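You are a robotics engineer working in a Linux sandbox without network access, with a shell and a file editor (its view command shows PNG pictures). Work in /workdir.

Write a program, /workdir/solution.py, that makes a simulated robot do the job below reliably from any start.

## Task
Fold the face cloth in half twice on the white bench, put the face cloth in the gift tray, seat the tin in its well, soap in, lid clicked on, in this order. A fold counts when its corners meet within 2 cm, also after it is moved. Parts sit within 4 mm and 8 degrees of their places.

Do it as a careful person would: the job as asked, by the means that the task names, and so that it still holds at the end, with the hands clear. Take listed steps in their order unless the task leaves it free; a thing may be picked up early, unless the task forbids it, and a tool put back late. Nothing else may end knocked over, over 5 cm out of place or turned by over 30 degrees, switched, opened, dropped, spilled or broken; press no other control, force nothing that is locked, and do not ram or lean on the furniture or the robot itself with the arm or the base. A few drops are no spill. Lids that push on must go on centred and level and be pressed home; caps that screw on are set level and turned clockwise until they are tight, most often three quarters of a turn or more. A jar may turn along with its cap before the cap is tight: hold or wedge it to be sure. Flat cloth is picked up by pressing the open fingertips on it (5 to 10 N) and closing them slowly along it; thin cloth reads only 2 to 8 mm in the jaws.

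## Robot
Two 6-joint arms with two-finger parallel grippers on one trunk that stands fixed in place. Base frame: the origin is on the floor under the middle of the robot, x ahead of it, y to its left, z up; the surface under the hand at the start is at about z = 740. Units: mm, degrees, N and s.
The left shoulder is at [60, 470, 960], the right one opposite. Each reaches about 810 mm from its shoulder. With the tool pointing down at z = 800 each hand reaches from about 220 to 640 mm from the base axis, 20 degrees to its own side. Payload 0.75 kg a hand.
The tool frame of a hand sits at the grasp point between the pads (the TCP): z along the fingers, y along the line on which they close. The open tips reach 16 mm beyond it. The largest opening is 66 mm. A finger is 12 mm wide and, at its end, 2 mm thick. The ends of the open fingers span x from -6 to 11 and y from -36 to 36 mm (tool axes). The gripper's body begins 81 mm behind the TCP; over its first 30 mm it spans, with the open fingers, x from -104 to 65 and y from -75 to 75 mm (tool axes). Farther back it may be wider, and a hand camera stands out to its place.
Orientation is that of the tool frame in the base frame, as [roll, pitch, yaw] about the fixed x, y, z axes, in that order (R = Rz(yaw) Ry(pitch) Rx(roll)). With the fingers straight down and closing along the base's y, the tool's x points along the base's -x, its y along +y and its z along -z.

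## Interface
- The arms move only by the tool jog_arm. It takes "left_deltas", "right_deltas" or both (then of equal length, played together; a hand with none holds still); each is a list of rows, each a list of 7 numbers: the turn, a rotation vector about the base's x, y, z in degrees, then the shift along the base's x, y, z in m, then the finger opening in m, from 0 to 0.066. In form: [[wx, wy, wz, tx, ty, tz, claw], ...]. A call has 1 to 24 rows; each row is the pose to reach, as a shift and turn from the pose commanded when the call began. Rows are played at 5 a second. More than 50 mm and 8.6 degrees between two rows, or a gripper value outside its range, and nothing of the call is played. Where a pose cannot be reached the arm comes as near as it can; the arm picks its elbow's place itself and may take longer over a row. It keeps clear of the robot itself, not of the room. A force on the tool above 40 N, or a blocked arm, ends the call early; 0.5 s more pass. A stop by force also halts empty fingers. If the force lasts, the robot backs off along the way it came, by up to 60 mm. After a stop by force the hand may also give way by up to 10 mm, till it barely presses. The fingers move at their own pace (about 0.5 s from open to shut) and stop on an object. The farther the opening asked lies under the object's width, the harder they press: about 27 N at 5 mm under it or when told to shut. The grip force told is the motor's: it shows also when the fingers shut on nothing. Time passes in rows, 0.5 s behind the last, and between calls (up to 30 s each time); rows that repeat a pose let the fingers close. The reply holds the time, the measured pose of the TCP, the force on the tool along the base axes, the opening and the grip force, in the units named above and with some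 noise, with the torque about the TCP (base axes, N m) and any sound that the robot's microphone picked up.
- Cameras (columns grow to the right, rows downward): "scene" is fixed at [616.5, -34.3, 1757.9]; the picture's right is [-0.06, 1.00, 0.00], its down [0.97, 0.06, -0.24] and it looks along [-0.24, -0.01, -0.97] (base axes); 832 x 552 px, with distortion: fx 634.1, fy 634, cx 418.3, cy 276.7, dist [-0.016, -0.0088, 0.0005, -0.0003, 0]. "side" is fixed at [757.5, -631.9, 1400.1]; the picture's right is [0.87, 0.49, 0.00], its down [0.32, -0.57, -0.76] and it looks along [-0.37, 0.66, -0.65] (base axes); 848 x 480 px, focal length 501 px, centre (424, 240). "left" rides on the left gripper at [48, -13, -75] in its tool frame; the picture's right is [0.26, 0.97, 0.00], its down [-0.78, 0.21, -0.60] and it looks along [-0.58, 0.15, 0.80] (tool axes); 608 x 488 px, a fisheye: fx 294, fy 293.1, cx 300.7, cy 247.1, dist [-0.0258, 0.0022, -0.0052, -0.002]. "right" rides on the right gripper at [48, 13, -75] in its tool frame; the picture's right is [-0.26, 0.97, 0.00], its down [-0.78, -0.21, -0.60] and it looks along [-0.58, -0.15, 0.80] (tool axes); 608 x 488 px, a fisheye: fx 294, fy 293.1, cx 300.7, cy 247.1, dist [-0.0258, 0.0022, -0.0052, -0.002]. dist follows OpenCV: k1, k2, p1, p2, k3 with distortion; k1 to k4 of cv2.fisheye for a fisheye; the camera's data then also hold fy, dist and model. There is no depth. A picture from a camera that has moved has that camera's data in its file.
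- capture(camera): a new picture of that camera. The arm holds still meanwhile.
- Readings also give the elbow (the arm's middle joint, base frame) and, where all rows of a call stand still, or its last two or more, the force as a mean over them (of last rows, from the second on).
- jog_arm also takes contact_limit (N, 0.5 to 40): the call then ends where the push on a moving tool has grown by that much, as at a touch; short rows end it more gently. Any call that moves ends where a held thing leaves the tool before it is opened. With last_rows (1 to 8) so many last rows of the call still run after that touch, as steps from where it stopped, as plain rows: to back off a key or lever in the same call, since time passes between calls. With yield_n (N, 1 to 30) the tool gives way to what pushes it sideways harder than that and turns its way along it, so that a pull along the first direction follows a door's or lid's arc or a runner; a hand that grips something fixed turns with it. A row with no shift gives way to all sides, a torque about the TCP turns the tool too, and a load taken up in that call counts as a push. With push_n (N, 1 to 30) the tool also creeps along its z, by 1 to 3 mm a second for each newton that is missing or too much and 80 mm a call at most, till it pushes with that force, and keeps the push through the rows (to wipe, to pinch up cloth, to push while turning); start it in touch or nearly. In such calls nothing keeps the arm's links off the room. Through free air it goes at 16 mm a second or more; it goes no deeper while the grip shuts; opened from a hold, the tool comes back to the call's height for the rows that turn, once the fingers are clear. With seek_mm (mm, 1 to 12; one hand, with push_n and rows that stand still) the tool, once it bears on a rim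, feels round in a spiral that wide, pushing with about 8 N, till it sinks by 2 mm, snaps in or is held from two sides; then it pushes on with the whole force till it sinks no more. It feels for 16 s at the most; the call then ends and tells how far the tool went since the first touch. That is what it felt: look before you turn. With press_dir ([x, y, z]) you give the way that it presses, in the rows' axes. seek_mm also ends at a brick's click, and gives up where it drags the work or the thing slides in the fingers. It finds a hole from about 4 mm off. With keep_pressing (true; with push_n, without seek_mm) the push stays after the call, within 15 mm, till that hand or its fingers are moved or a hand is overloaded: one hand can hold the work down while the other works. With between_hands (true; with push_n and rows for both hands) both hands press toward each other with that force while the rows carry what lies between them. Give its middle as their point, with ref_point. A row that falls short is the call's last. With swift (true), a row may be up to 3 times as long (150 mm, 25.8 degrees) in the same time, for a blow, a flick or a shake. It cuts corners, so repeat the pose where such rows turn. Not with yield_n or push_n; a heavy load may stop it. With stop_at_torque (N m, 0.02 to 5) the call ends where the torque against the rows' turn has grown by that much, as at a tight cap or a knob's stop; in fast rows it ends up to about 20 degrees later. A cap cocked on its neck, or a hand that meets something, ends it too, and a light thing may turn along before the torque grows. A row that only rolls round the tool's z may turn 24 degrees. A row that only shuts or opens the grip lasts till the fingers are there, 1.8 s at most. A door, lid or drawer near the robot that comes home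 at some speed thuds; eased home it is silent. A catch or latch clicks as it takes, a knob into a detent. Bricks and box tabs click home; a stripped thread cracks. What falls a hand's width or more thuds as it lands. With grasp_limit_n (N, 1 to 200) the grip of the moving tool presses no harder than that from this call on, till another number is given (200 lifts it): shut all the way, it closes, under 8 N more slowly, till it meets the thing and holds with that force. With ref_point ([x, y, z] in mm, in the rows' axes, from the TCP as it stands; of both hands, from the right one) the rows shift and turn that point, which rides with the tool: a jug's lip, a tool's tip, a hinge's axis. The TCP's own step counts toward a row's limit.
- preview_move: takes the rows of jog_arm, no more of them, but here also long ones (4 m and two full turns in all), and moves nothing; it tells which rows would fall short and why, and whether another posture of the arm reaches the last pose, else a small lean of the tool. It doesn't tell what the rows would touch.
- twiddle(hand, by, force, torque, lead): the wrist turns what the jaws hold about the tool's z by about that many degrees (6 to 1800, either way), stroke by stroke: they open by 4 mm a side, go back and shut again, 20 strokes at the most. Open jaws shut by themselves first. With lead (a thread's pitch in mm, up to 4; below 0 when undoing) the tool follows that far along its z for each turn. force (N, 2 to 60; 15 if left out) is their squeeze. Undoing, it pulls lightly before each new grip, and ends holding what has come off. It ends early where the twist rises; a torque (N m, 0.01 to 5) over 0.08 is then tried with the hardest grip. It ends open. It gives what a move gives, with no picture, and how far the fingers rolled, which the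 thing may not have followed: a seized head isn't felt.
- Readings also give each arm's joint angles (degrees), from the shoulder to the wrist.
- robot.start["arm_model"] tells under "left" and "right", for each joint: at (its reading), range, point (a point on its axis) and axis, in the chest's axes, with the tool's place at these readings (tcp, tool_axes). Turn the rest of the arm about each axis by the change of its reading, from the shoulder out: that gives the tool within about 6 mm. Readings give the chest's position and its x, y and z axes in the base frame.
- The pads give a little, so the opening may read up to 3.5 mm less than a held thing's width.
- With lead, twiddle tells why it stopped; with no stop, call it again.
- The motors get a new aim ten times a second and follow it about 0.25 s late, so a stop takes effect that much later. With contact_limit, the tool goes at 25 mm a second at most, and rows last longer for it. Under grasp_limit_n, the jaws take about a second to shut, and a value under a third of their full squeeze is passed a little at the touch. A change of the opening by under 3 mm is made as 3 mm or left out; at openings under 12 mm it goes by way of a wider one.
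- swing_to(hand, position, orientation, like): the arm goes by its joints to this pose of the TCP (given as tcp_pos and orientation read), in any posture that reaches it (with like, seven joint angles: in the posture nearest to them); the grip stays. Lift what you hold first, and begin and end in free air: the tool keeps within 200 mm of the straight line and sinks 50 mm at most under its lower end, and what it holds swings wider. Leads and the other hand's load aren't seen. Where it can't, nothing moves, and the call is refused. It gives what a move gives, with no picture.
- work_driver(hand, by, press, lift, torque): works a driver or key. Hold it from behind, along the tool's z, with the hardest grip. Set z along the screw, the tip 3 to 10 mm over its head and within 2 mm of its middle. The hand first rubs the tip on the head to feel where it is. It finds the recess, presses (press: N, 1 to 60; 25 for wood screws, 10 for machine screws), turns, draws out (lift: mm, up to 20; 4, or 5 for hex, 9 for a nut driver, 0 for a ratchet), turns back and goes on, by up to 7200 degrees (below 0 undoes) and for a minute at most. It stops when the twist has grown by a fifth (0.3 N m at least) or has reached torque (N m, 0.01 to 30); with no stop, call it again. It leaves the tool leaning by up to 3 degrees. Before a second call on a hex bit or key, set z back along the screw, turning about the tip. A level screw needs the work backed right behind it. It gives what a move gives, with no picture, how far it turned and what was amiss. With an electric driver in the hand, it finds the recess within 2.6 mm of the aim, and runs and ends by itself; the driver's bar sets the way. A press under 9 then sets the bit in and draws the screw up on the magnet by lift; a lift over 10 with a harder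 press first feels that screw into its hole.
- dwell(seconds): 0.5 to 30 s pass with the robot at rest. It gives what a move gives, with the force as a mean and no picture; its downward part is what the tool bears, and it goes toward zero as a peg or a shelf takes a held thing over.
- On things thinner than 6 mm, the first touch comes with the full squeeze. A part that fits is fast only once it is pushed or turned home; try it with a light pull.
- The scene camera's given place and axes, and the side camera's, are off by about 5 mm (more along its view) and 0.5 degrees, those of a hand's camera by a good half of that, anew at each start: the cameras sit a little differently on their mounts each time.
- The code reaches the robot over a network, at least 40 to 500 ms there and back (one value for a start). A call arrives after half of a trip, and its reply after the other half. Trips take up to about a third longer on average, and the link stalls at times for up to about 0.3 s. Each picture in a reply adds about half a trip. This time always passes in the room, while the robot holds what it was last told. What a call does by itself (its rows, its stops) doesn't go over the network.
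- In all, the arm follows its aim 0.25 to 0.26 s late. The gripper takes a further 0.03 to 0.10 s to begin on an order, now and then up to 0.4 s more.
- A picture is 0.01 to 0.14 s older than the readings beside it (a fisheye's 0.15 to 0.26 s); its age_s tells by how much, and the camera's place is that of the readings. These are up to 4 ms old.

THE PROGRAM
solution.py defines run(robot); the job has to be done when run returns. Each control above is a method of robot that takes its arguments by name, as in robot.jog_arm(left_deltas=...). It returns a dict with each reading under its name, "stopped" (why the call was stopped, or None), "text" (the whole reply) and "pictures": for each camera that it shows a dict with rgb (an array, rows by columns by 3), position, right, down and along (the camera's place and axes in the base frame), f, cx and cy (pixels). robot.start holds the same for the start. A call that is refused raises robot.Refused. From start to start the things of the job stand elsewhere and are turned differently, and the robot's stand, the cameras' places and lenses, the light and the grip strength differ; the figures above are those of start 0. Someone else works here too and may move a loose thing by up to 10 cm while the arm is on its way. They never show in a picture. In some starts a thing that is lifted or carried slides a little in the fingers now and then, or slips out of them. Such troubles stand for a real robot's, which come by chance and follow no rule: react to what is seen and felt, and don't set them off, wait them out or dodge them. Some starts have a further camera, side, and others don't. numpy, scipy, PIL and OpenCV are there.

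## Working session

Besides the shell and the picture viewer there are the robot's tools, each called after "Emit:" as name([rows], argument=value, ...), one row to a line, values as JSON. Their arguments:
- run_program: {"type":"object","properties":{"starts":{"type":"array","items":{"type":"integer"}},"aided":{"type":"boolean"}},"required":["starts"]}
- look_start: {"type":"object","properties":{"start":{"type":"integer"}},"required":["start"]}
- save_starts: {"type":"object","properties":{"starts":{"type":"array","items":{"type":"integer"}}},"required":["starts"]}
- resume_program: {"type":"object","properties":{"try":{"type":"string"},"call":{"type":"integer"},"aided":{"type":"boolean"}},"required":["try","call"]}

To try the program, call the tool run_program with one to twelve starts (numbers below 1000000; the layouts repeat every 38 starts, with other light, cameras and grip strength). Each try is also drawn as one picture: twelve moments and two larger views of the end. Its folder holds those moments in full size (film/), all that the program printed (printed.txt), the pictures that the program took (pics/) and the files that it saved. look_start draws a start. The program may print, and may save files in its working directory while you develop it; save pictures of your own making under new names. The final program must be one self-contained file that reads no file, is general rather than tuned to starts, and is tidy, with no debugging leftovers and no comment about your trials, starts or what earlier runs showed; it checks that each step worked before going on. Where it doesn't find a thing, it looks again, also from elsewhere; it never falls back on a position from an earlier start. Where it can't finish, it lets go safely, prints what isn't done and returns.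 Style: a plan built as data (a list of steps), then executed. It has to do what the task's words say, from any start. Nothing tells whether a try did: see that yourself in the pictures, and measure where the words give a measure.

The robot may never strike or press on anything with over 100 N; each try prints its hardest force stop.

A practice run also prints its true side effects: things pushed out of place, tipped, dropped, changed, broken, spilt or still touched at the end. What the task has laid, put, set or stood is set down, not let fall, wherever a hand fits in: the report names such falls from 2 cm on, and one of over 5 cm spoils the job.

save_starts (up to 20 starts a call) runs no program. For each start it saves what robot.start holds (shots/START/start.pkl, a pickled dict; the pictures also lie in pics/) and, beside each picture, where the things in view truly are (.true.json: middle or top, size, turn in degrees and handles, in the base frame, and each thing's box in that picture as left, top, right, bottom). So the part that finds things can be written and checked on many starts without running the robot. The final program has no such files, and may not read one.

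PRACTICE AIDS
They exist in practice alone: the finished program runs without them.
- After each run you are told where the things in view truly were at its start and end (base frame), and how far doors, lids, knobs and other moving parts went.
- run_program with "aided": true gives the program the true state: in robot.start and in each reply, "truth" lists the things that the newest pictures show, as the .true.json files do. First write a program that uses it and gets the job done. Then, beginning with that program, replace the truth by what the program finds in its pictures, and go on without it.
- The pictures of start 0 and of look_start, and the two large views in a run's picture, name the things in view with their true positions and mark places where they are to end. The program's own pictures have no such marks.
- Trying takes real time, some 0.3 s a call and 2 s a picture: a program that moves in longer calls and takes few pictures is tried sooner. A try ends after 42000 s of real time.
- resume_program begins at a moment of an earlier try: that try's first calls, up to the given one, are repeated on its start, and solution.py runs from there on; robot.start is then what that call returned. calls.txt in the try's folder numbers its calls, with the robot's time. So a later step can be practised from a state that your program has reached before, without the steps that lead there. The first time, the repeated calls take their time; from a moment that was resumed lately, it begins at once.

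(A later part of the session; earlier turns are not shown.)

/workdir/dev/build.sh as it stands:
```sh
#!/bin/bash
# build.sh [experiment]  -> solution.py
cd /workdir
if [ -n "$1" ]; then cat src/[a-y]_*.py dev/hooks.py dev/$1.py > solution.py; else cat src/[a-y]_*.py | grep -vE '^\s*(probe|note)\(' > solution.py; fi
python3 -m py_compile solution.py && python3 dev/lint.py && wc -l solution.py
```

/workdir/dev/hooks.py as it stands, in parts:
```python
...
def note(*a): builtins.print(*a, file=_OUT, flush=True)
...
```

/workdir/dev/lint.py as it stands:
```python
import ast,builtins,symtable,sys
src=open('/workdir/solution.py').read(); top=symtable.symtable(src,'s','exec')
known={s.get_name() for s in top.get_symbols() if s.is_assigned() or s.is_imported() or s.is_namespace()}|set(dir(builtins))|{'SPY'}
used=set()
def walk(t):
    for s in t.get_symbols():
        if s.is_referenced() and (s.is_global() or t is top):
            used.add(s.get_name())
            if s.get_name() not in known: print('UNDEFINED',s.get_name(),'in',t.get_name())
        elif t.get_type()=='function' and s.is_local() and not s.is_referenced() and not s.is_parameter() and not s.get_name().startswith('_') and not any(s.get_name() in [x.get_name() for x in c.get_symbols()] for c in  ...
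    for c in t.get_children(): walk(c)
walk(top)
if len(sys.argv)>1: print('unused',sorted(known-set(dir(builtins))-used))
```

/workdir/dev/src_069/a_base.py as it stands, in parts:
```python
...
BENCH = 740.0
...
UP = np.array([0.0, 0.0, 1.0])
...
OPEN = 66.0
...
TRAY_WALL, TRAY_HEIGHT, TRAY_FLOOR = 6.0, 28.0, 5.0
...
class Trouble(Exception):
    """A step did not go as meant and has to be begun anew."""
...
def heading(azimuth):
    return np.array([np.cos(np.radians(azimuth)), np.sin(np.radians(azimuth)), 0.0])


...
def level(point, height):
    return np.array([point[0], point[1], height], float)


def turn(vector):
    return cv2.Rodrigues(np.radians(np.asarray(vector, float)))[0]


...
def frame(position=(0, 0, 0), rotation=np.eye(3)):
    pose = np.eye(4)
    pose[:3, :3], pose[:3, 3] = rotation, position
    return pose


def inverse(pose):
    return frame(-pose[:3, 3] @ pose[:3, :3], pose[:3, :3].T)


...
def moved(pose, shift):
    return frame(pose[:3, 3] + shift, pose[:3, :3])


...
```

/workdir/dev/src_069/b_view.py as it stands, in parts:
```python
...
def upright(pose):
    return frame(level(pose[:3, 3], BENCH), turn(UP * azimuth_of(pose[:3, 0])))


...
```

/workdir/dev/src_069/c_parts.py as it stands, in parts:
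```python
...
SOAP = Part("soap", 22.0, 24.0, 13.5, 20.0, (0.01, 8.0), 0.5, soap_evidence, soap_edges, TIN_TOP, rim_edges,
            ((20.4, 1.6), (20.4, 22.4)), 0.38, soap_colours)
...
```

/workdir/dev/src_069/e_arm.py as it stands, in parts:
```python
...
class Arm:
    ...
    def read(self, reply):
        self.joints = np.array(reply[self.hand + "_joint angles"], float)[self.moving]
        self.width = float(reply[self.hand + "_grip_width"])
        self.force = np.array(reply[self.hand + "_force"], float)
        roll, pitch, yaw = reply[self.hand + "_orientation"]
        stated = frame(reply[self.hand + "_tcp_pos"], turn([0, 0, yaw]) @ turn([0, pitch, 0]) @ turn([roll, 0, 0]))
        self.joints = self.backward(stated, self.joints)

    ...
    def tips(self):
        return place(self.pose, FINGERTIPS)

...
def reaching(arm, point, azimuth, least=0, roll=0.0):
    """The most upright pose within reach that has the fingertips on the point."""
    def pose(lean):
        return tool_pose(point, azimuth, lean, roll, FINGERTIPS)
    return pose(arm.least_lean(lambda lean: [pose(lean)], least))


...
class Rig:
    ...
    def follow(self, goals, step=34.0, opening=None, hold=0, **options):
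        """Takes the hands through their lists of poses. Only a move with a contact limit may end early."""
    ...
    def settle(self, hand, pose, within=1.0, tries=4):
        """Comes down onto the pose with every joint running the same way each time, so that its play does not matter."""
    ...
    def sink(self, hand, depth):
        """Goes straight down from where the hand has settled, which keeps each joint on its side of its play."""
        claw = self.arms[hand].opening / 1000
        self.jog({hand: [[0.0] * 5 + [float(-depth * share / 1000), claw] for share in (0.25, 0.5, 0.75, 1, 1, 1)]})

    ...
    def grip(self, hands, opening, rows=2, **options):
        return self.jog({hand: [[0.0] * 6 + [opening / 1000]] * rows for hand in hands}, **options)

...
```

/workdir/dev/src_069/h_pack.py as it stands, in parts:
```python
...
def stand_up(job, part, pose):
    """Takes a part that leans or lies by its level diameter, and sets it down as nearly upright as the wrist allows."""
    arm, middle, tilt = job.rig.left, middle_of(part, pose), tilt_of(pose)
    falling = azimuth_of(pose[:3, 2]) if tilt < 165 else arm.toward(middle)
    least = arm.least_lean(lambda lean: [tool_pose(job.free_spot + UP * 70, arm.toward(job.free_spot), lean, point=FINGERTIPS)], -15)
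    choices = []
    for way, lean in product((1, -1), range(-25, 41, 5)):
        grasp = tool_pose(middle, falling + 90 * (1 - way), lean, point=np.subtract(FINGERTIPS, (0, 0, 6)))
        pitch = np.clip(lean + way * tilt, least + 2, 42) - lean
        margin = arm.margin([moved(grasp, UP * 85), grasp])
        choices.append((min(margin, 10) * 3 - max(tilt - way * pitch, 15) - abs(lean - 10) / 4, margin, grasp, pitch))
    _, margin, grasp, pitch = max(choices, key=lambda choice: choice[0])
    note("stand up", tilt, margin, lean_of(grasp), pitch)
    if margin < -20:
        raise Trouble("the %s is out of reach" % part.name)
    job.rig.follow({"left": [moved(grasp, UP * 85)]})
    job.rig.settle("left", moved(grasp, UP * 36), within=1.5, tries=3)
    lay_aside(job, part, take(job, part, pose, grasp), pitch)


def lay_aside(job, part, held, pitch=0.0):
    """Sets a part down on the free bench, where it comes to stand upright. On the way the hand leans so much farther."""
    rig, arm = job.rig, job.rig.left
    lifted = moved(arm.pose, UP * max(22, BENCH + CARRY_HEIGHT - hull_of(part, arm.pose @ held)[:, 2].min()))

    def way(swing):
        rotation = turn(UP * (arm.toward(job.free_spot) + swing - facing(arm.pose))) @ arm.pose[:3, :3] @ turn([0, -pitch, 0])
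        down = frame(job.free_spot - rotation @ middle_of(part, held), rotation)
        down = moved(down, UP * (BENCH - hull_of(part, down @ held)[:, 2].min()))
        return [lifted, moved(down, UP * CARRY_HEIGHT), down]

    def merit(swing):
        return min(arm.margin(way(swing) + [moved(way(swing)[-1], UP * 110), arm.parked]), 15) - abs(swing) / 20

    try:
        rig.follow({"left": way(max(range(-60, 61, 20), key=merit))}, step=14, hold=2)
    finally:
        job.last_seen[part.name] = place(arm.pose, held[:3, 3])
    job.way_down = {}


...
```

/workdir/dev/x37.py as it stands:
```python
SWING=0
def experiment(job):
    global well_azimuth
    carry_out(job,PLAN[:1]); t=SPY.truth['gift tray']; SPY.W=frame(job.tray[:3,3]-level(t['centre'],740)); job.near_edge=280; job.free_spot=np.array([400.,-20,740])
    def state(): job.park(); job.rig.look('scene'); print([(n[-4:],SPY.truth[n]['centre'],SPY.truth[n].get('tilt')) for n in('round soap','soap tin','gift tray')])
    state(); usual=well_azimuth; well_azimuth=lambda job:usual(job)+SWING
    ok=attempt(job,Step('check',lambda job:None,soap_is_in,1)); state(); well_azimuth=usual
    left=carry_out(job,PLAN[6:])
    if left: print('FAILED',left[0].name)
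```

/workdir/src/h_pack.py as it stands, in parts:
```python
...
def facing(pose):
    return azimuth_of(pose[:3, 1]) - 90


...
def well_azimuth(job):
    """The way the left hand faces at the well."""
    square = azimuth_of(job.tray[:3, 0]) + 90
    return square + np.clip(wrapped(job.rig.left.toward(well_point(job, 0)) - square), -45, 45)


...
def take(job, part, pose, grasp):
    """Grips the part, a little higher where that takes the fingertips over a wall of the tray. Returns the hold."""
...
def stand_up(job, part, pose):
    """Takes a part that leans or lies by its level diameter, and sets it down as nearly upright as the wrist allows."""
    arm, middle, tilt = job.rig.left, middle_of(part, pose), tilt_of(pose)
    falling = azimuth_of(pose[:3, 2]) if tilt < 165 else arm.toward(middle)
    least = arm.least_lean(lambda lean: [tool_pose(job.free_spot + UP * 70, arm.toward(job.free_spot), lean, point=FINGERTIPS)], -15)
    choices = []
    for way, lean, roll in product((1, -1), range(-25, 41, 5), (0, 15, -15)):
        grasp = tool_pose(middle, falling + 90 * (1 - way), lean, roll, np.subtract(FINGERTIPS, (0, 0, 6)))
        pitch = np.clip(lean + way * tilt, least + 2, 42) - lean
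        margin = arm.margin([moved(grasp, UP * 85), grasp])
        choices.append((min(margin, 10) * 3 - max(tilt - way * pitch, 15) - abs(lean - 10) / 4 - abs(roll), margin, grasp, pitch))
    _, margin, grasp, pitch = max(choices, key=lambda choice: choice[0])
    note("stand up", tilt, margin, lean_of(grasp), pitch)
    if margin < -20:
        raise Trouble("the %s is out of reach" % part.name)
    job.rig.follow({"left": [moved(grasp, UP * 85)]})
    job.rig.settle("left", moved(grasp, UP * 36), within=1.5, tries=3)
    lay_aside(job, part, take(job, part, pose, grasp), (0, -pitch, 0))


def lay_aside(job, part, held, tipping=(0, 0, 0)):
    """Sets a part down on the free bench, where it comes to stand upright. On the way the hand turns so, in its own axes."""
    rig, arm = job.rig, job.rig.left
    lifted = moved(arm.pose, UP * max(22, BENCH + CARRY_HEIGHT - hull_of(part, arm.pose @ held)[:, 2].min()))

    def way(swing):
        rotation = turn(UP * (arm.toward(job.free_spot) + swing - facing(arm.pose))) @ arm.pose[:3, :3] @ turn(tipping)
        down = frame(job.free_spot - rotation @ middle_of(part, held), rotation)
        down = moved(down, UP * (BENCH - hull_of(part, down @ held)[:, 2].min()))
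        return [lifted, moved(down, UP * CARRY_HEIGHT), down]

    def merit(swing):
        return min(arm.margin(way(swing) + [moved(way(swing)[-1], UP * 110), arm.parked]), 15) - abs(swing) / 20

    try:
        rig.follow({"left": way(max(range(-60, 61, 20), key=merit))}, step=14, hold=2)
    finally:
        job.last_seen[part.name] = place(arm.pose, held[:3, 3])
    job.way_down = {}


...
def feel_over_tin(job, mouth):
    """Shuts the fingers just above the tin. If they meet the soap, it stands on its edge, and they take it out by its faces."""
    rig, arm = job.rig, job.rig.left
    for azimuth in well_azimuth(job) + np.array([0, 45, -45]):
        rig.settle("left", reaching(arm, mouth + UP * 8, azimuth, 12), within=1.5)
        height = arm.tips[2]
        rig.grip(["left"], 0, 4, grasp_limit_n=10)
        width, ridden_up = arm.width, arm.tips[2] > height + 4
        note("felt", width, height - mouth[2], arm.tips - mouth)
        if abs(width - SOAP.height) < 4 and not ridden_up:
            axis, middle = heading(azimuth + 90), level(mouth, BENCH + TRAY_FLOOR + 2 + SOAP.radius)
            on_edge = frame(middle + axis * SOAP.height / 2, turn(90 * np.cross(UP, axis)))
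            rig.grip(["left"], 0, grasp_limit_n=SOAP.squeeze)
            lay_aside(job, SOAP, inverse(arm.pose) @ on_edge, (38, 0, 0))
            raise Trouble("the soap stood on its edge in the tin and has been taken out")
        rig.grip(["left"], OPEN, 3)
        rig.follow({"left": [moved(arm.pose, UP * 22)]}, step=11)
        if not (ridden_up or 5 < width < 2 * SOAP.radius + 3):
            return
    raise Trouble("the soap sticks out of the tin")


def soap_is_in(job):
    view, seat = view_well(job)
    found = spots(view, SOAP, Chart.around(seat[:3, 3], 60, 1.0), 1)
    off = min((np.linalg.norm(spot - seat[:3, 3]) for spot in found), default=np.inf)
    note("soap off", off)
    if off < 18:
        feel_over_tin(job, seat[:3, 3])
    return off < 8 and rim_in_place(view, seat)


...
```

```bash
cd /workdir; cp dev/sol_069.py solution.py; sed -n 26,42p runs/074_start260/out.txt | cut -c1-200; sed -n 30,40p runs/073_start260/out.txt | cut -c1-200; ls runs/074_start260/film
```

```text
23 jog_arm t 292.1 {'grasp_limit_n': 20.0} l n2 [580.9 200.4 794.3] F[-9.5  5.4  1.5] w21.8 
24 jog_arm t 297.8  l n24 [413.8  -3.  822.1] F[ 1.  -0.9  2.7] w21.1 
25 jog_arm t 299.6  l n5 [413.8  -2.6 787.4] F[-6.   5.5  2.8] w21.1 
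26 jog_arm t 301.2  l n3 [414.8  -3.8 788. ] F[-5.9  5.1  1.9] w45.2 
27 jog_arm t 305.2  l n16 [344.3 473.  980.4] F[ 5.6 -1.   0.5] w45.2 
28 jog_arm t 306.6  r n3 [ 346.9 -480.5  990.1] F[-2.  -0.3 -0.9] w66.0 
29 capture scene
30 capture scene
spot [410.8  -9.5 767. ]
31 jog_arm t 311.3  l n14 [411.2  -1.9 849.5] F[-6.8  8.1  0.1] w66.0 
32 capture left
## spot soap true [418.   -6.9 726. ] tilt 180 in tray [ 323.8 -159.4   -2. ] tips-top [-10.1   7.5  94.3] nofit
33 jog_arm t 314.8  l n11 [377.  -14.9 886.6] F[-2.3  6.8  0.4] w66.0 
34 capture left
35 jog_arm t 318.3  l n11 [386.8  16.7 876.1] F[ 6.3 -8.8 -1.6] w66.0 
36 capture left
37 jog_arm t 321.7  l n11 [428.8  26.5 888.6] F[-8.8  8.5 -1.2] w66.0 
27 jog_arm t 303.7  l n10 [586.5 200.5 802.7] F[1.2 0.  2.3] w66.0 
28 jog_arm t 307.1 {'grasp_limit_n': 10} l n4 [583.8 199.9 798.6] F[ 1.5 -0.4  1. ] w21.8 
felt 21.8 13.16614432237543 [ 0.4 -0.7  9.1]
29 jog_arm t 308.3 {'grasp_limit_n': 20.0} l n2 [583.9 200.  798.7] F[ 1.6 -0.4  0.6] w21.4 
30 jog_arm t 314.1  l n24 [408.6 -24.1 840.9] F[-6.5  9.6 -0.3] w21.4 
31 jog_arm t 316.1  l n6 [407.5 -22.5 795.4] F[ 0.4 -0.4  1.9] w21.4 
32 jog_arm t 318.1  l n3 [406.  -20.4 791.7] F[-4.4  6.6  1.4] w45.2 
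33 jog_arm t 322.1  l n16 [344.9 473.7 985.4] F[-0.4 -0.1 -3.6] w45.2 
34 jog_arm t 323.7  r n3 [ 346.9 -480.4  990.1] F[-2.  -1.  -0.4] w66.0 
35 capture scene
36 capture scene
00_241s.png
01_262s.png
02_351s.png
03_442s.png
04_530s.png
05_666s.png
06_885s.png
07_1072s.png
08_1260s.png
09_1500s.png
10_1982s.png
11_2220s.png
```

View /workdir/runs/074_start260/film.png

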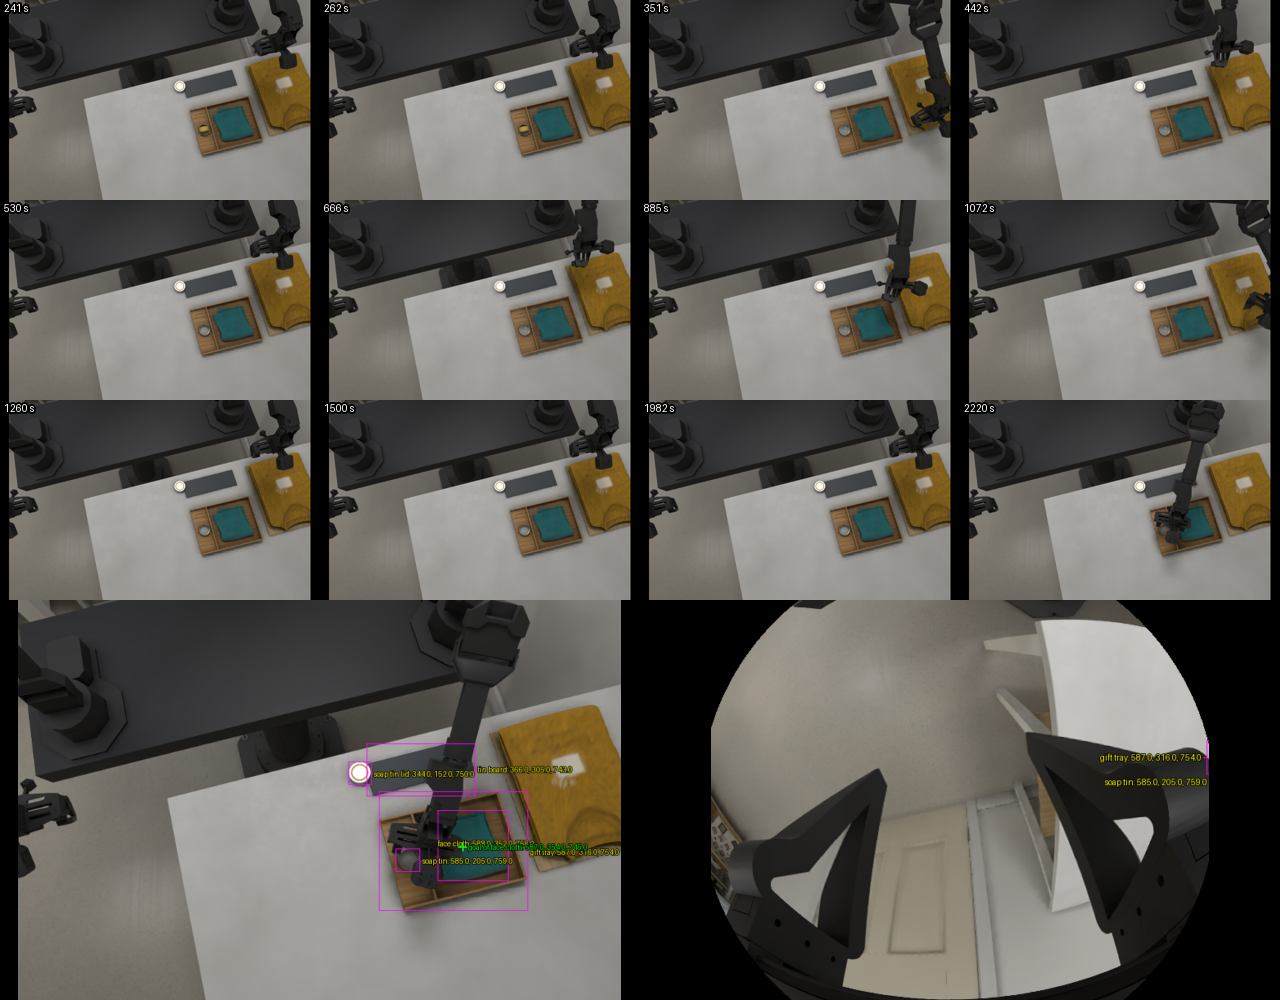

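```bash
cd /workdir; grep -hE "^## .* tilt 1[5-8][0-9] in" runs/*/out.txt /dev/null -H 2>/dev/null | head -0; for f in runs/*/out.txt; do grep -E "^## [a-z]+ [a-z]+ true .* tilt 1[5-8][0-9] in" $f | head -1 | cut -c1-70 | sed "s|^|$f |"; done
```

```text
runs/065_start2580/out.txt ## spot tin true [288.6 307.1 754. ] tilt 180 in tray [ -74.1 -277.5  
runs/066_start2609/out.txt ## spot lid true [402.  105.4 752. ] tilt 180 in tray [  96.7 -161.7  
runs/074_start260/out.txt ## spot soap true [418.   -6.9 726. ] tilt 180 in tray [ 323.8 -159.4 
```

```bash
cd /workdir; python3 - <<'E'
p='src/h_pack.py'; s=open(p).read()
s=s.replace('''take(job, part, pose, grasp), (0, -pitch, 0))''','''take(job, part, pose, grasp), pitch)''')
s=s.replace('''def lay_aside(job, part, held, tipping=(0, 0, 0)):
    """Sets a part down on the free bench, where it comes to stand upright. On the way the hand turns so, in its own axes."""''','''def lay_aside(job, part, held, pitch=0.0):
    """Sets a part down on the free bench. On the way the hand leans so much farther."""''')
s=s.replace('''@ turn(tipping)''','''@ turn([0, -pitch, 0])''')
s=s.replace('''inverse(arm.pose) @ on_edge, (38, 0, 0))''','''inverse(arm.pose) @ on_edge)''')
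open(p,'w').write(s)
E
sed -i 's/left=carry_out(job,PLAN\[6:\])/left=carry_out(job,[PLAN[6]._replace(tries=4)]+PLAN[7:])/' dev/x37.py; diff src/h_pack.py dev/src_069/h_pack.py; dev/rbuild3.sh x37 260
```

```text
184,185c184,185
<     for way, lean, roll in product((1, -1), range(-25, 41, 5), (0, 15, -15)):
<         grasp = tool_pose(middle, falling + 90 * (1 - way), lean, roll, np.subtract(FINGERTIPS, (0, 0, 6)))
---
>     for way, lean in product((1, -1), range(-25, 41, 5)):
>         grasp = tool_pose(middle, falling + 90 * (1 - way), lean, point=np.subtract(FINGERTIPS, (0, 0, 6)))
188c188
<         choices.append((min(margin, 10) * 3 - max(tilt - way * pitch, 15) - abs(lean - 10) / 4 - abs(roll), margin, grasp, pitch))
---
>         choices.append((min(margin, 10) * 3 - max(tilt - way * pitch, 15) - abs(lean - 10) / 4, margin, grasp, pitch))
199c199
<     """Sets a part down on the free bench. On the way the hand leans so much farther."""
---
>     """Sets a part down on the free bench, where it comes to stand upright. On the way the hand leans so much farther."""
395,416d394
< def feel_over_tin(job, mouth):
<     """Shuts the fingers just above the tin. If they meet the soap, it stands on its edge, and they take it out by its faces."""
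<     rig, arm = job.rig, job.rig.left
<     for azimuth in well_azimuth(job) + np.array([0, 45, -45]):
<         rig.settle("left", reaching(arm, mouth + UP * 8, azimuth, 12), within=1.5)
<         height = arm.tips[2]
<         rig.grip(["left"], 0, 4, grasp_limit_n=10)
<         width, ridden_up = arm.width, arm.tips[2] > height + 4
<         note("felt", width, height - mouth[2], arm.tips - mouth)
<         if abs(width - SOAP.height) < 4 and not ridden_up:
<             axis, middle = heading(azimuth + 90), level(mouth, BENCH + TRAY_FLOOR + 2 + SOAP.radius)
<             on_edge = frame(middle + axis * SOAP.height / 2, turn(90 * np.cross(UP, axis)))
<             rig.grip(["left"], 0, grasp_limit_n=SOAP.squeeze)
<             lay_aside(job, SOAP, inverse(arm.pose) @ on_edge)
<             raise Trouble("the soap stood on its edge in the tin and has been taken out")
<         rig.grip(["left"], OPEN, 3)
<         rig.follow({"left": [moved(arm.pose, UP * 22)]}, step=11)
<         if not (ridden_up or 5 < width < 2 * SOAP.radius + 3):
<             return
<     raise Trouble("the soap sticks out of the tin")
< 
< 
420,424c398
<     off = min((np.linalg.norm(spot - seat[:3, 3]) for spot in found), default=np.inf)
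<     note("soap off", off)
<     if off < 18:
<         feel_over_tin(job, seat[:3, 3])
<     return off < 8 and rim_in_place(view, seat)
---
>     return rim_in_place(view, seat) and any(np.linalg.norm(spot - seat[:3, 3]) < 8 for spot in found)
2034 solution.py
```

Emit:
resume_program(try="069_start260", call=124, aided=true)

```text
start 260: the program ran to its end; ended at 1204 s after 425 calls; force stops 0; side effects: none; picture: runs/075_start260/film.png
truly, at the start (base frame, mm): face cloth middle [486.0, -108.0, 743.0], its own corners [[303.0, 17.0, 743.0], [360.0, -280.0, 743.0], [660.0, -227.0, 743.0], [601.0, 69.0, 743.0]], 100% lying open; white bench top [680.0, 290.0, 740.0], turned -90.0 degrees; gift tray top [587.0, 353.0, 745.0], turned -91.0 degrees; gift tray middle [587.0, 315.0, 754.0], turned -91.0 degrees; soap tin middle [312.0, 419.0, 758.0], turned -103.0 degrees; round soap middle [366.0, 305.0, 758.0], turned 90.0 degrees; soap tin lid middle [344.0, 152.0, 750.0], turned 108.0 degrees; tin board middle [366.0, 305.0, 743.0], turned -90.0 degrees
truly, at the end (base frame, mm): face cloth middle [586.0, 353.0, 758.0], its own corners [[517.0, 427.0, 757.0], [511.0, 412.0, 760.0], [523.0, 413.0, 771.0], [518.0, 424.0, 748.0]], 27% lying open; white bench top [680.0, 290.0, 740.0], turned -90.0 degrees; gift tray top [585.0, 356.0, 745.0], turned -91.0 degrees; gift tray middle [584.0, 319.0, 754.0], turned -91.0 degrees; soap tin middle [582.0, 207.0, 759.0], turned 168.0 degrees; round soap middle [415.0, -133.0, 762.0], turned 16.0 degrees; soap tin lid middle [344.0, 152.0, 750.0], turned 108.0 degrees; tin board middle [366.0, 305.0, 743.0], turned -90.0 degrees
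[('soap', [581.0, 205.0, 769.0], 94), (' tin', [584.0, 204.0, 759.0], 0), ('tray', [587.0, 316.0, 754.0], 0)]
check: move stopped: stopped in row 9 (left hand): the held thing left the tool; the commanded pose is now the measured one
check: not achieved in this attempt
[('soap', [415.0, -133.0, 762.0], 94), (' tin', [582.0, 207.0, 759.0], 0), ('tray', [584.0, 319.0, 754.0], 0)]
put the soap in the tin: the soap was not found
put the soap in the tin: not achieved in this attempt
put the soap in the tin: the soap was not found
put the soap in the tin: not achieved in this attempt
put the soap in the tin: the soap was not found
put the soap in the tin: not achieved in this attempt
put the soap in the tin: the soap was not found
put the soap in the tin: not achieved in this attempt
FAILED put the soap in the tin
```

```bash
cd /workdir; cp dev/sol_069.py solution.py; sed -n 14,62p runs/075_start260/out.txt | cut -c1-190
```

```text
soap off 2.23606797749979
14 jog_arm t 269.0  l n9 [582.2 205.3 789.2] F[-7.5  4.2  2.7] w65.3 
15 jog_arm t 271.9  l n10 [588.2 201.  802.4] F[ 0.3 -1.2  2.4] w65.3 
16 jog_arm t 274.5  l n9 [582.3 200.1 797.8] F[ 0.8 -1.   1.5] w65.3 
17 jog_arm t 277.3  l n10 [586.  199.9 797.8] F[-0.3  0.3  1.4] w65.3 
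18 jog_arm t 280.3 {'grasp_limit_n': 10} l n4 [587.5 198.5 799.3] F[ 2.1 -0.8  6.1] w35.6 
felt 35.6 7.335708559954583 [ 2.8 -2.3  8.8]
19 jog_arm t 283.3  l n3 [589.1 196.3 802.5] F[-0.9  0.   0.1] w65.3 
20 jog_arm t 284.7  l n3 [584.8 198.  814.4] F[ 0.8  0.6 -3.9] w65.3 
21 jog_arm t 288.7  l n16 [585.4 204.7 804.1] F[ 2.5 -0.3  2.1] w65.3 
22 jog_arm t 291.3  l n9 [586.1 201.4 800.2] F[ 1.2 -0.4  2.1] w65.3 
23 jog_arm t 294.1 {'grasp_limit_n': 10} l n4 [586.3 202.3 799.2] F[ 5.4 -2.2  6.5] w37.0 
felt 37.0 9.269932309754381 [1.2 0.5 8.2]
24 jog_arm t 296.7  l n3 [587.1 202.3 802.5] F[-3.4  2.5  0.7] w66.0 
25 jog_arm t 298.1  l n3 [585.3 202.  816.6] F[-0.2 -0.3 -4.1] w66.0 
26 jog_arm t 303.3  l n22 [581.9 199.3 801.1] F[-2.3  1.2  1.8] w66.0 
27 jog_arm t 305.9  l n9 [584.1 200.5 799.7] F[ 0.6 -0.2  2.3] w66.0 
28 jog_arm t 309.3 {'grasp_limit_n': 10} l n4 [581.6 201.2 794.9] F[-5.6  4.3  1. ] w21.8 
felt 21.8 10.136544464509939 [-2.   0.8  5.4]
29 jog_arm t 310.5 {'grasp_limit_n': 20.0} l n2 [581.9 200.9 794.9] F[1.9 0.4 0.2] w21.4 
30 jog_arm t 313.7  l n24 [534.5 138.  835.1] F[-2.6  3.2 -0.5] w0.0 stopped in row 9 (left hand): the held thing left the tool; the commanded pose is now the measured one
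31 jog_arm t 315.3  l n3 [534.  138.4 835.6] F[-7.1  5.5  0.4] w24.1 
32 jog_arm t 318.9  l n14 [351.2 479.8 987.2] F[ 6.1 -1.7  0.7] w24.1 
33 jog_arm t 320.5  r n3 [ 346.8 -480.6  990.2] F[ 0.5 -1.5 -0.4] w66.0 
34 capture scene
35 capture scene
spot [543.  144.9 767. ]
36 jog_arm t 324.9  l n12 [542.  144.6 849.4] F[-8.3  4.5  0.6] w65.3 
37 capture left
## spot soap true [ 411.  -134.9  762. ] tilt 94 in tray [ 454.9 -161.1   34. ] tips-top [127.1 280.6  58.2] nofit
38 jog_arm t 328.9  l n11 [512.2 128.9 886.8] F[-8.8  7.4 -0.8] w65.3 
39 capture left
40 jog_arm t 332.4  l n11 [509.8 160.4 876.5] F[ 8.3 -8.1 -1.4] w65.3 
41 capture left
42 jog_arm t 335.8  l n11 [547.  184.  888.4] F[-11.1   4.3  -0.2] w65.3 
43 capture left
tumbled None
## spot soap true [ 411.  -134.9  762. ] tilt 94 in tray [ 454.9 -161.1   34. ] tips-top [131.7 320.1  98.9] nofit
spot [ 412. -134.  767.]
spot [342. 534. 767.]
44 jog_arm t 343.4  l n12 [344.7 534.8 860.1] F[ 4.7  0.  -2. ] w65.3 
45 capture left
## spot soap true [ 411.  -134.9  762. ] tilt 94 in tray [ 454.9 -161.1   34. ] tips-top [-67.1 666.6  71.1] nofit
46 jog_arm t 349.5  l n23 [334.2 502.2 889.1] F[-3.5  1.2 -0.8] w65.3 
47 capture left
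48 jog_arm t 353.0  l n11 [309.2 526.2 885.9] F[ 4.5  0.6 -0.1] w65.3 
49 capture left
50 jog_arm t 356.4  l n11 [314.4 562.2 884. ] F[-4.  -3.1  0.1] w65.3 
51 capture left
```

```bash
cd /workdir; python3 - <<'E'
p='src/h_pack.py'; s=open(p).read()
a=s.index('def feel_over_tin(job, mouth):'); b=s.index('def soap_is_in(job):')
s=s[:a]+'''def take_out_soap(job, mouth):
    """The fingers have the soap by its faces as it stands on its edge in the tin. They grip it deeper and lay it aside."""
    rig, arm = job.rig, job.rig.left
    rig.grip(["left"], SOAP.height + 8, 3)
    rig.sink("left", arm.tips[2] - mouth[2] + 5)
    rig.grip(["left"], 0, grasp_limit_n=SOAP.squeeze)
    note("took", arm.width, arm.tips - mouth)
    axis, middle = heading(facing(arm.pose) + 90), level(mouth, BENCH + TRAY_FLOOR + 2 + SOAP.radius)
    lay_aside(job, SOAP, inverse(arm.pose) @ frame(middle + axis * SOAP.height / 2, turn(90 * np.cross(UP, axis))))


def feel_over_tin(job, mouth):
    """Shuts the fingers just above the tin. If they meet the soap, it stands on its edge, and they feel for its faces."""
    rig, arm = job.rig, job.rig.left
    for swing in (0, 45, -45):
        rig.settle("left", reaching(arm, mouth + UP * 8, well_azimuth(job) + swing, 12), within=1.5)
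        height = arm.tips[2]
        rig.grip(["left"], 0, 4, grasp_limit_n=10)
        width, ridden_up = arm.width, arm.tips[2] > height + 4
        note("felt", width, height - mouth[2], arm.tips - mouth)
        if abs(width - SOAP.height) < 4 and not ridden_up:
            take_out_soap(job, mouth)
            raise Trouble("the soap stood on its edge in the tin and has been taken out")
        rig.grip(["left"], OPEN, 3)
        rig.follow({"left": [moved(arm.pose, UP * 22)]}, step=11)
        if not (ridden_up or 5 < width < 2 * SOAP.radius + 3):
            return
    raise Trouble("the soap sticks out of the tin")


'''+s[b:]
open(p,'w').write(s)
E
dev/rbuild3.sh x37 260
```

```text
2042 solution.py
```

Emit:
resume_program(try="069_start260", call=124, aided=true)

```text
start 260: the program ran to its end; ended at 1117 s after 378 calls; force stops 0; side effects: none; picture: runs/076_start260/film.png
truly, at the start (base frame, mm): face cloth middle [486.0, -108.0, 743.0], its own corners [[303.0, 17.0, 743.0], [360.0, -280.0, 743.0], [660.0, -227.0, 743.0], [601.0, 69.0, 743.0]], 100% lying open; white bench top [680.0, 290.0, 740.0], turned -90.0 degrees; gift tray top [587.0, 353.0, 745.0], turned -91.0 degrees; gift tray middle [587.0, 315.0, 754.0], turned -91.0 degrees; soap tin middle [312.0, 419.0, 758.0], turned -103.0 degrees; round soap middle [366.0, 305.0, 758.0], turned 90.0 degrees; soap tin lid middle [344.0, 152.0, 750.0], turned 108.0 degrees; tin board middle [366.0, 305.0, 743.0], turned -90.0 degrees
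truly, at the end (base frame, mm): face cloth middle [588.0, 352.0, 758.0], its own corners [[519.0, 425.0, 757.0], [513.0, 410.0, 760.0], [525.0, 411.0, 771.0], [520.0, 422.0, 748.0]], 28% lying open; white bench top [680.0, 290.0, 740.0], turned -90.0 degrees; gift tray top [587.0, 354.0, 745.0], turned -91.0 degrees; gift tray middle [587.0, 316.0, 754.0], turned -91.0 degrees; soap tin middle [583.0, 205.0, 759.0], turned 169.0 degrees; round soap middle [397.0, -15.0, 726.0], turned 95.0 degrees; soap tin lid middle [344.0, 152.0, 750.0], turned 108.0 degrees; tin board middle [366.0, 305.0, 743.0], turned -90.0 degrees
[('soap', [581.0, 205.0, 769.0], 94), (' tin', [584.0, 204.0, 759.0], 0), ('tray', [587.0, 316.0, 754.0], 0)]
check: the soap stood on its edge in the tin and has been taken out
check: not achieved in this attempt
[('soap', [406.0, -19.0, 762.0], 94), (' tin', [583.0, 205.0, 759.0], 0), ('tray', [587.0, 316.0, 754.0], 0)]
put the soap in the tin: the soap had tumbled and has been set down
put the soap in the tin: not achieved in this attempt
put the soap in the tin: the soap was not found
put the soap in the tin: not achieved in this attempt
put the soap in the tin: the soap was not found
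put the soap in the tin: not achieved in this attempt
put the soap in the tin: the soap was not found
put the soap in the tin: not achieved in this attempt
FAILED put the soap in the tin
```

```bash
cd /workdir; cp dev/sol_069.py solution.py; grep -nE "felt|took|##|stand up" runs/076_start260/out.txt | head -12 | cut -c1-190; for r in 072 073 076; do grep -E "stand up" runs/${r}_start260/out.txt | tail -1; done; grep -hE "^## .* soap true .* tilt (9[0-9]|8[0-9]|1[0-9][0-9]) in" runs/06*/out.txt -H | cut -c1-100 | head -20
```

```text
18:felt 33.7 8.361034424753143 [ 3.4 -1.7  9.9]
24:felt 38.3 8.683726133523464 [-0.2 -0.4  7.4]
30:felt 22.1 7.50255372361778 [-2.  -1.1  5.2]
34:took 22.4 [-1.  -1.7 -3.1]
45:## spot soap true [402. -21. 762.] tilt 94 in tray [ 338.1 -175.1   34. ] tips-top [ 9.7 14.6 60.5] nofit
53:## spot soap true [402. -21. 762.] tilt 94 in tray [ 338.1 -175.1   34. ] tips-top [ 22.   47.1 100.6] fit-true [0.4 1.5 1.8] tilt 82.9 sup 0.50 seen 1.00
54:stand up 82.93350291967832 11.322092224134082 24.814216904592257 62.0
61:## gripped soap true [403. -22. 761.] tilt 94 in tray [ 339.1 -174.1   33. ] tips-top [ -1.5  -1.  -12.9] fit-true [-0.6  2.5  2.8] tilt 82.9 sup 1.00 seen 1.00
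75:## spot soap true [393. -18. 726.] tilt 180 in tray [ 335.3 -184.2   -2. ] tips-top [ 5.2 -4.4 93.9] nofit
83:## spot soap true [393. -18. 726.] tilt 180 in tray [ 335.3 -184.2   -2. ] tips-top [ 27.   30.3 135.7] nofit
87:## spot soap true [393. -18. 726.] tilt 180 in tray [ 335.3 -184.2   -2. ] tips-top [-49.4 546.7 103.7] nofit
95:## spot soap true [393. -18. 726.] tilt 180 in tray [ 335.3 -184.2   -2. ] tips-top [-81.6 579.9 128.8] nofit
stand up 95.59818692726793 9.518030262164409 40.0 -32.0
stand up 30.604946021236756 6.718720283283929 25.0 -17.0
stand up 82.93350291967832 11.322092224134082 24.814216904592257 62.0
runs/065_start2546/out.txt:## spot soap true [421.2  91.6 761. ] tilt 140 in tray [ 131.1 -133.1   3
runs/065_start2546/out.txt:## spot soap true [421.2  91.6 761. ] tilt 140 in tray [ 131.1 -133.1   3
runs/065_start2546/out.txt:## hover soap true [421.2  91.6 761. ] tilt 140 in tray [ 131.1 -133.1   
runs/065_start2546/out.txt:## spot soap true [421.2  91.6 761. ] tilt 140 in tray [ 131.1 -133.1   3
runs/065_start2546/out.txt:## hover soap true [421.2  91.6 761. ] tilt 140 in tray [ 131.1 -133.1   
runs/065_start2571/out.txt:## spot soap true [398.4 224.6 768. ] tilt 94 in tray [ -19.2 -167.8   40
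runs/065_start2571/out.txt:## spot soap true [398.4 224.6 768. ] tilt 94 in tray [ -19.2 -167.8   40
runs/065_start2571/out.txt:## spot soap true [398.4 224.6 768. ] tilt 94 in tray [ -19.2 -167.8   40
runs/065_start2571/out.txt:## spot soap true [398.4 224.6 768. ] tilt 94 in tray [ -19.2 -167.8   40
runs/065_start2571/out.txt:## spot soap true [398.4 224.6 768. ] tilt 94 in tray [ -19.2 -167.8   40
runs/065_start2571/out.txt:## spot soap true [398.4 224.6 768. ] tilt 94 in tray [ -19.2 -167.8   40
runs/065_start2571/out.txt:## spot soap true [398.4 224.6 768. ] tilt 94 in tray [ -19.2 -167.8   40
runs/065_start2571/out.txt:## spot soap true [398.4 224.6 768. ] tilt 94 in tray [ -19.2 -167.8   40
runs/065_start2571/out.txt:## spot soap true [398.4 224.6 768. ] tilt 94 in tray [ -19.2 -167.8   40
runs/065_start2571/out.txt:## spot soap true [398.4 224.6 768. ] tilt 94 in tray [ -19.2 -167.8   40
runs/065_start2571/out.txt:## spot soap true [398.4 224.6 768. ] tilt 94 in tray [ -19.2 -167.8   40
runs/065_start2571/out.txt:## spot soap true [398.4 224.6 768. ] tilt 94 in tray [ -19.2 -167.8   40
```

```bash
cd /workdir
dev/build.sh && python3 dev/m11.py 0 5 14 30 2>&1 | tail -8 | cut -c1-200; python3 dev/m12.py 2>&1 | tail -8 | cut -c1-200; dev/build.sh; cp solution.py dev/sol_077.py; rm -rf dev/src_077; cp -r src dev/src_077; grep -nE "probe|note\(|SPY|truth|pickle|open\(" solution.py; diff dev/sol_069.py solution.py | grep -c '^[<>]'; cat dev/r069.py
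```

```text
1909 solution.py
0:425,22  5:474,50  14:474,86  30:425,50  
22 ['30->0 z1 m42 l10 J5min 99', '90->23 z2 m40 l25 J5min 99', '25->0 z1 m30 l10 J5min 99', '55->0 z2 m8 l15 J5min 99']
24 ['30->0 z2 m37 l10 J5min 99', '90->23 z2 m31 l25 J5min 99', '25->0 z1 m25 l10 J5min 99', '55->6 z2 m13 l21 J5min 99']
26 ['30->0 z1 m33 l10 J5min 99', '90->22 z2 m32 l25 J5min 99', '25->0 z2 m37 l10 J5min 99', '55->12 z2 m35 l0 J5min 99']
28 ['30->0 z1 m37 l10 J5min 99', '90->22 z1 m40 l25 J5min 99', '25->0 z2 m41 l10 J5min 99', '55->12 z2 m41 l0 J5min 99']
30 ['30->0 z0 m26 l10 J5min 99', '90->41 z0 m8 l17 J5min 99', '25->0 z1 m28 l10 J5min 99', '55->13 z0 m20 l0 J5min 99']
32 ['30->0 z1 m32 l10 J5min 99', '90->23 z1 m14 l25 J5min 99', '25->0 z1 m30 l10 J5min 99', '55->12 z2 m36 l0 J5min 99']
34 ['30->13 z-1 m21 l15 J5min 99', '90->22 z2 m8 l25 J5min 99', '25->0 z2 m22 l10 J5min 99', '55->12 z-2 m12 l40 J5min 99']
36 ['30->0 z2 m40 l10 J5min 99', '90->23 z2 m28 l25 J5min 99', '25->0 z2 m25 l10 J5min 99', '55->6 z2 m13 l21 J5min 99']
1909 solution.py
41
import sys; sys.path.insert(0,'/workdir/dev')
import t117
t117.show({
260:([[483,446,756],[474,431,759],[485,430,770],[483,442,748]],(530,327),-100,(497,147,754),(495,146,764),(354,23,746)),
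261:([[489,398,753],[492,407,759],[493,404,770],[491,396,748]],(563,294),-86,(570,183,759),(568,182,760),(570,183,770)),
262:([[506,320,756],[503,321,762],[515,320,770],[506,320,748]],(557,209),-95,(545,98,759),(545,98,760),(545,98,770)),
263:([[544,352,756],[539,347,759],[543,351,772],[553,342,752]],(605,247),-92,(600,134,759),(601,134,760),(600,134,770)),
264:([[487,329,755],[483,328,760],[486,321,770],[494,330,748]],(559,221),-88,(562,109,759),(564,108,760),(562,109,770)),
265:([[524,264,757],[519,255,763],[524,256,771],[521,259,748]],(570,145),-97,(557,34,759),(555,36,760),(557,34,770)),
266:([[507,319,756],[509,328,761],[520,323,771],[510,325,748]],(567,211),-96,(555,101,759),(554,101,760),(555,101,770)),
267:([[471,282,756],[462,271,757],[468,272,771],[471,282,748]],(531,170),-90,(530,59,759),(528,58,760),(530,59,770)),
268:([[503,414,755],[501,411,761],[512,407,772],[505,412,748]],(557,300),-95,(546,188,759),(547,188,760),(546,188,770)),
269:([[536,317,756],[530,311,759],[534,309,773],[536,314,748]],(575,197),-105,(546,89,759),(548,89,760),(546,89,770)),
270:([[499,420,754],[491,425,760],[503,427,768],[500,421,748]],(564,311),-90,(562,199,759),(563,198,760),(562,199,770)),
271:([[563,397,756],[557,398,761],[565,394,770],[563,395,748]],(623,290),-88,(624,178,759),(626,179,760),(624,178,770)),
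})
```

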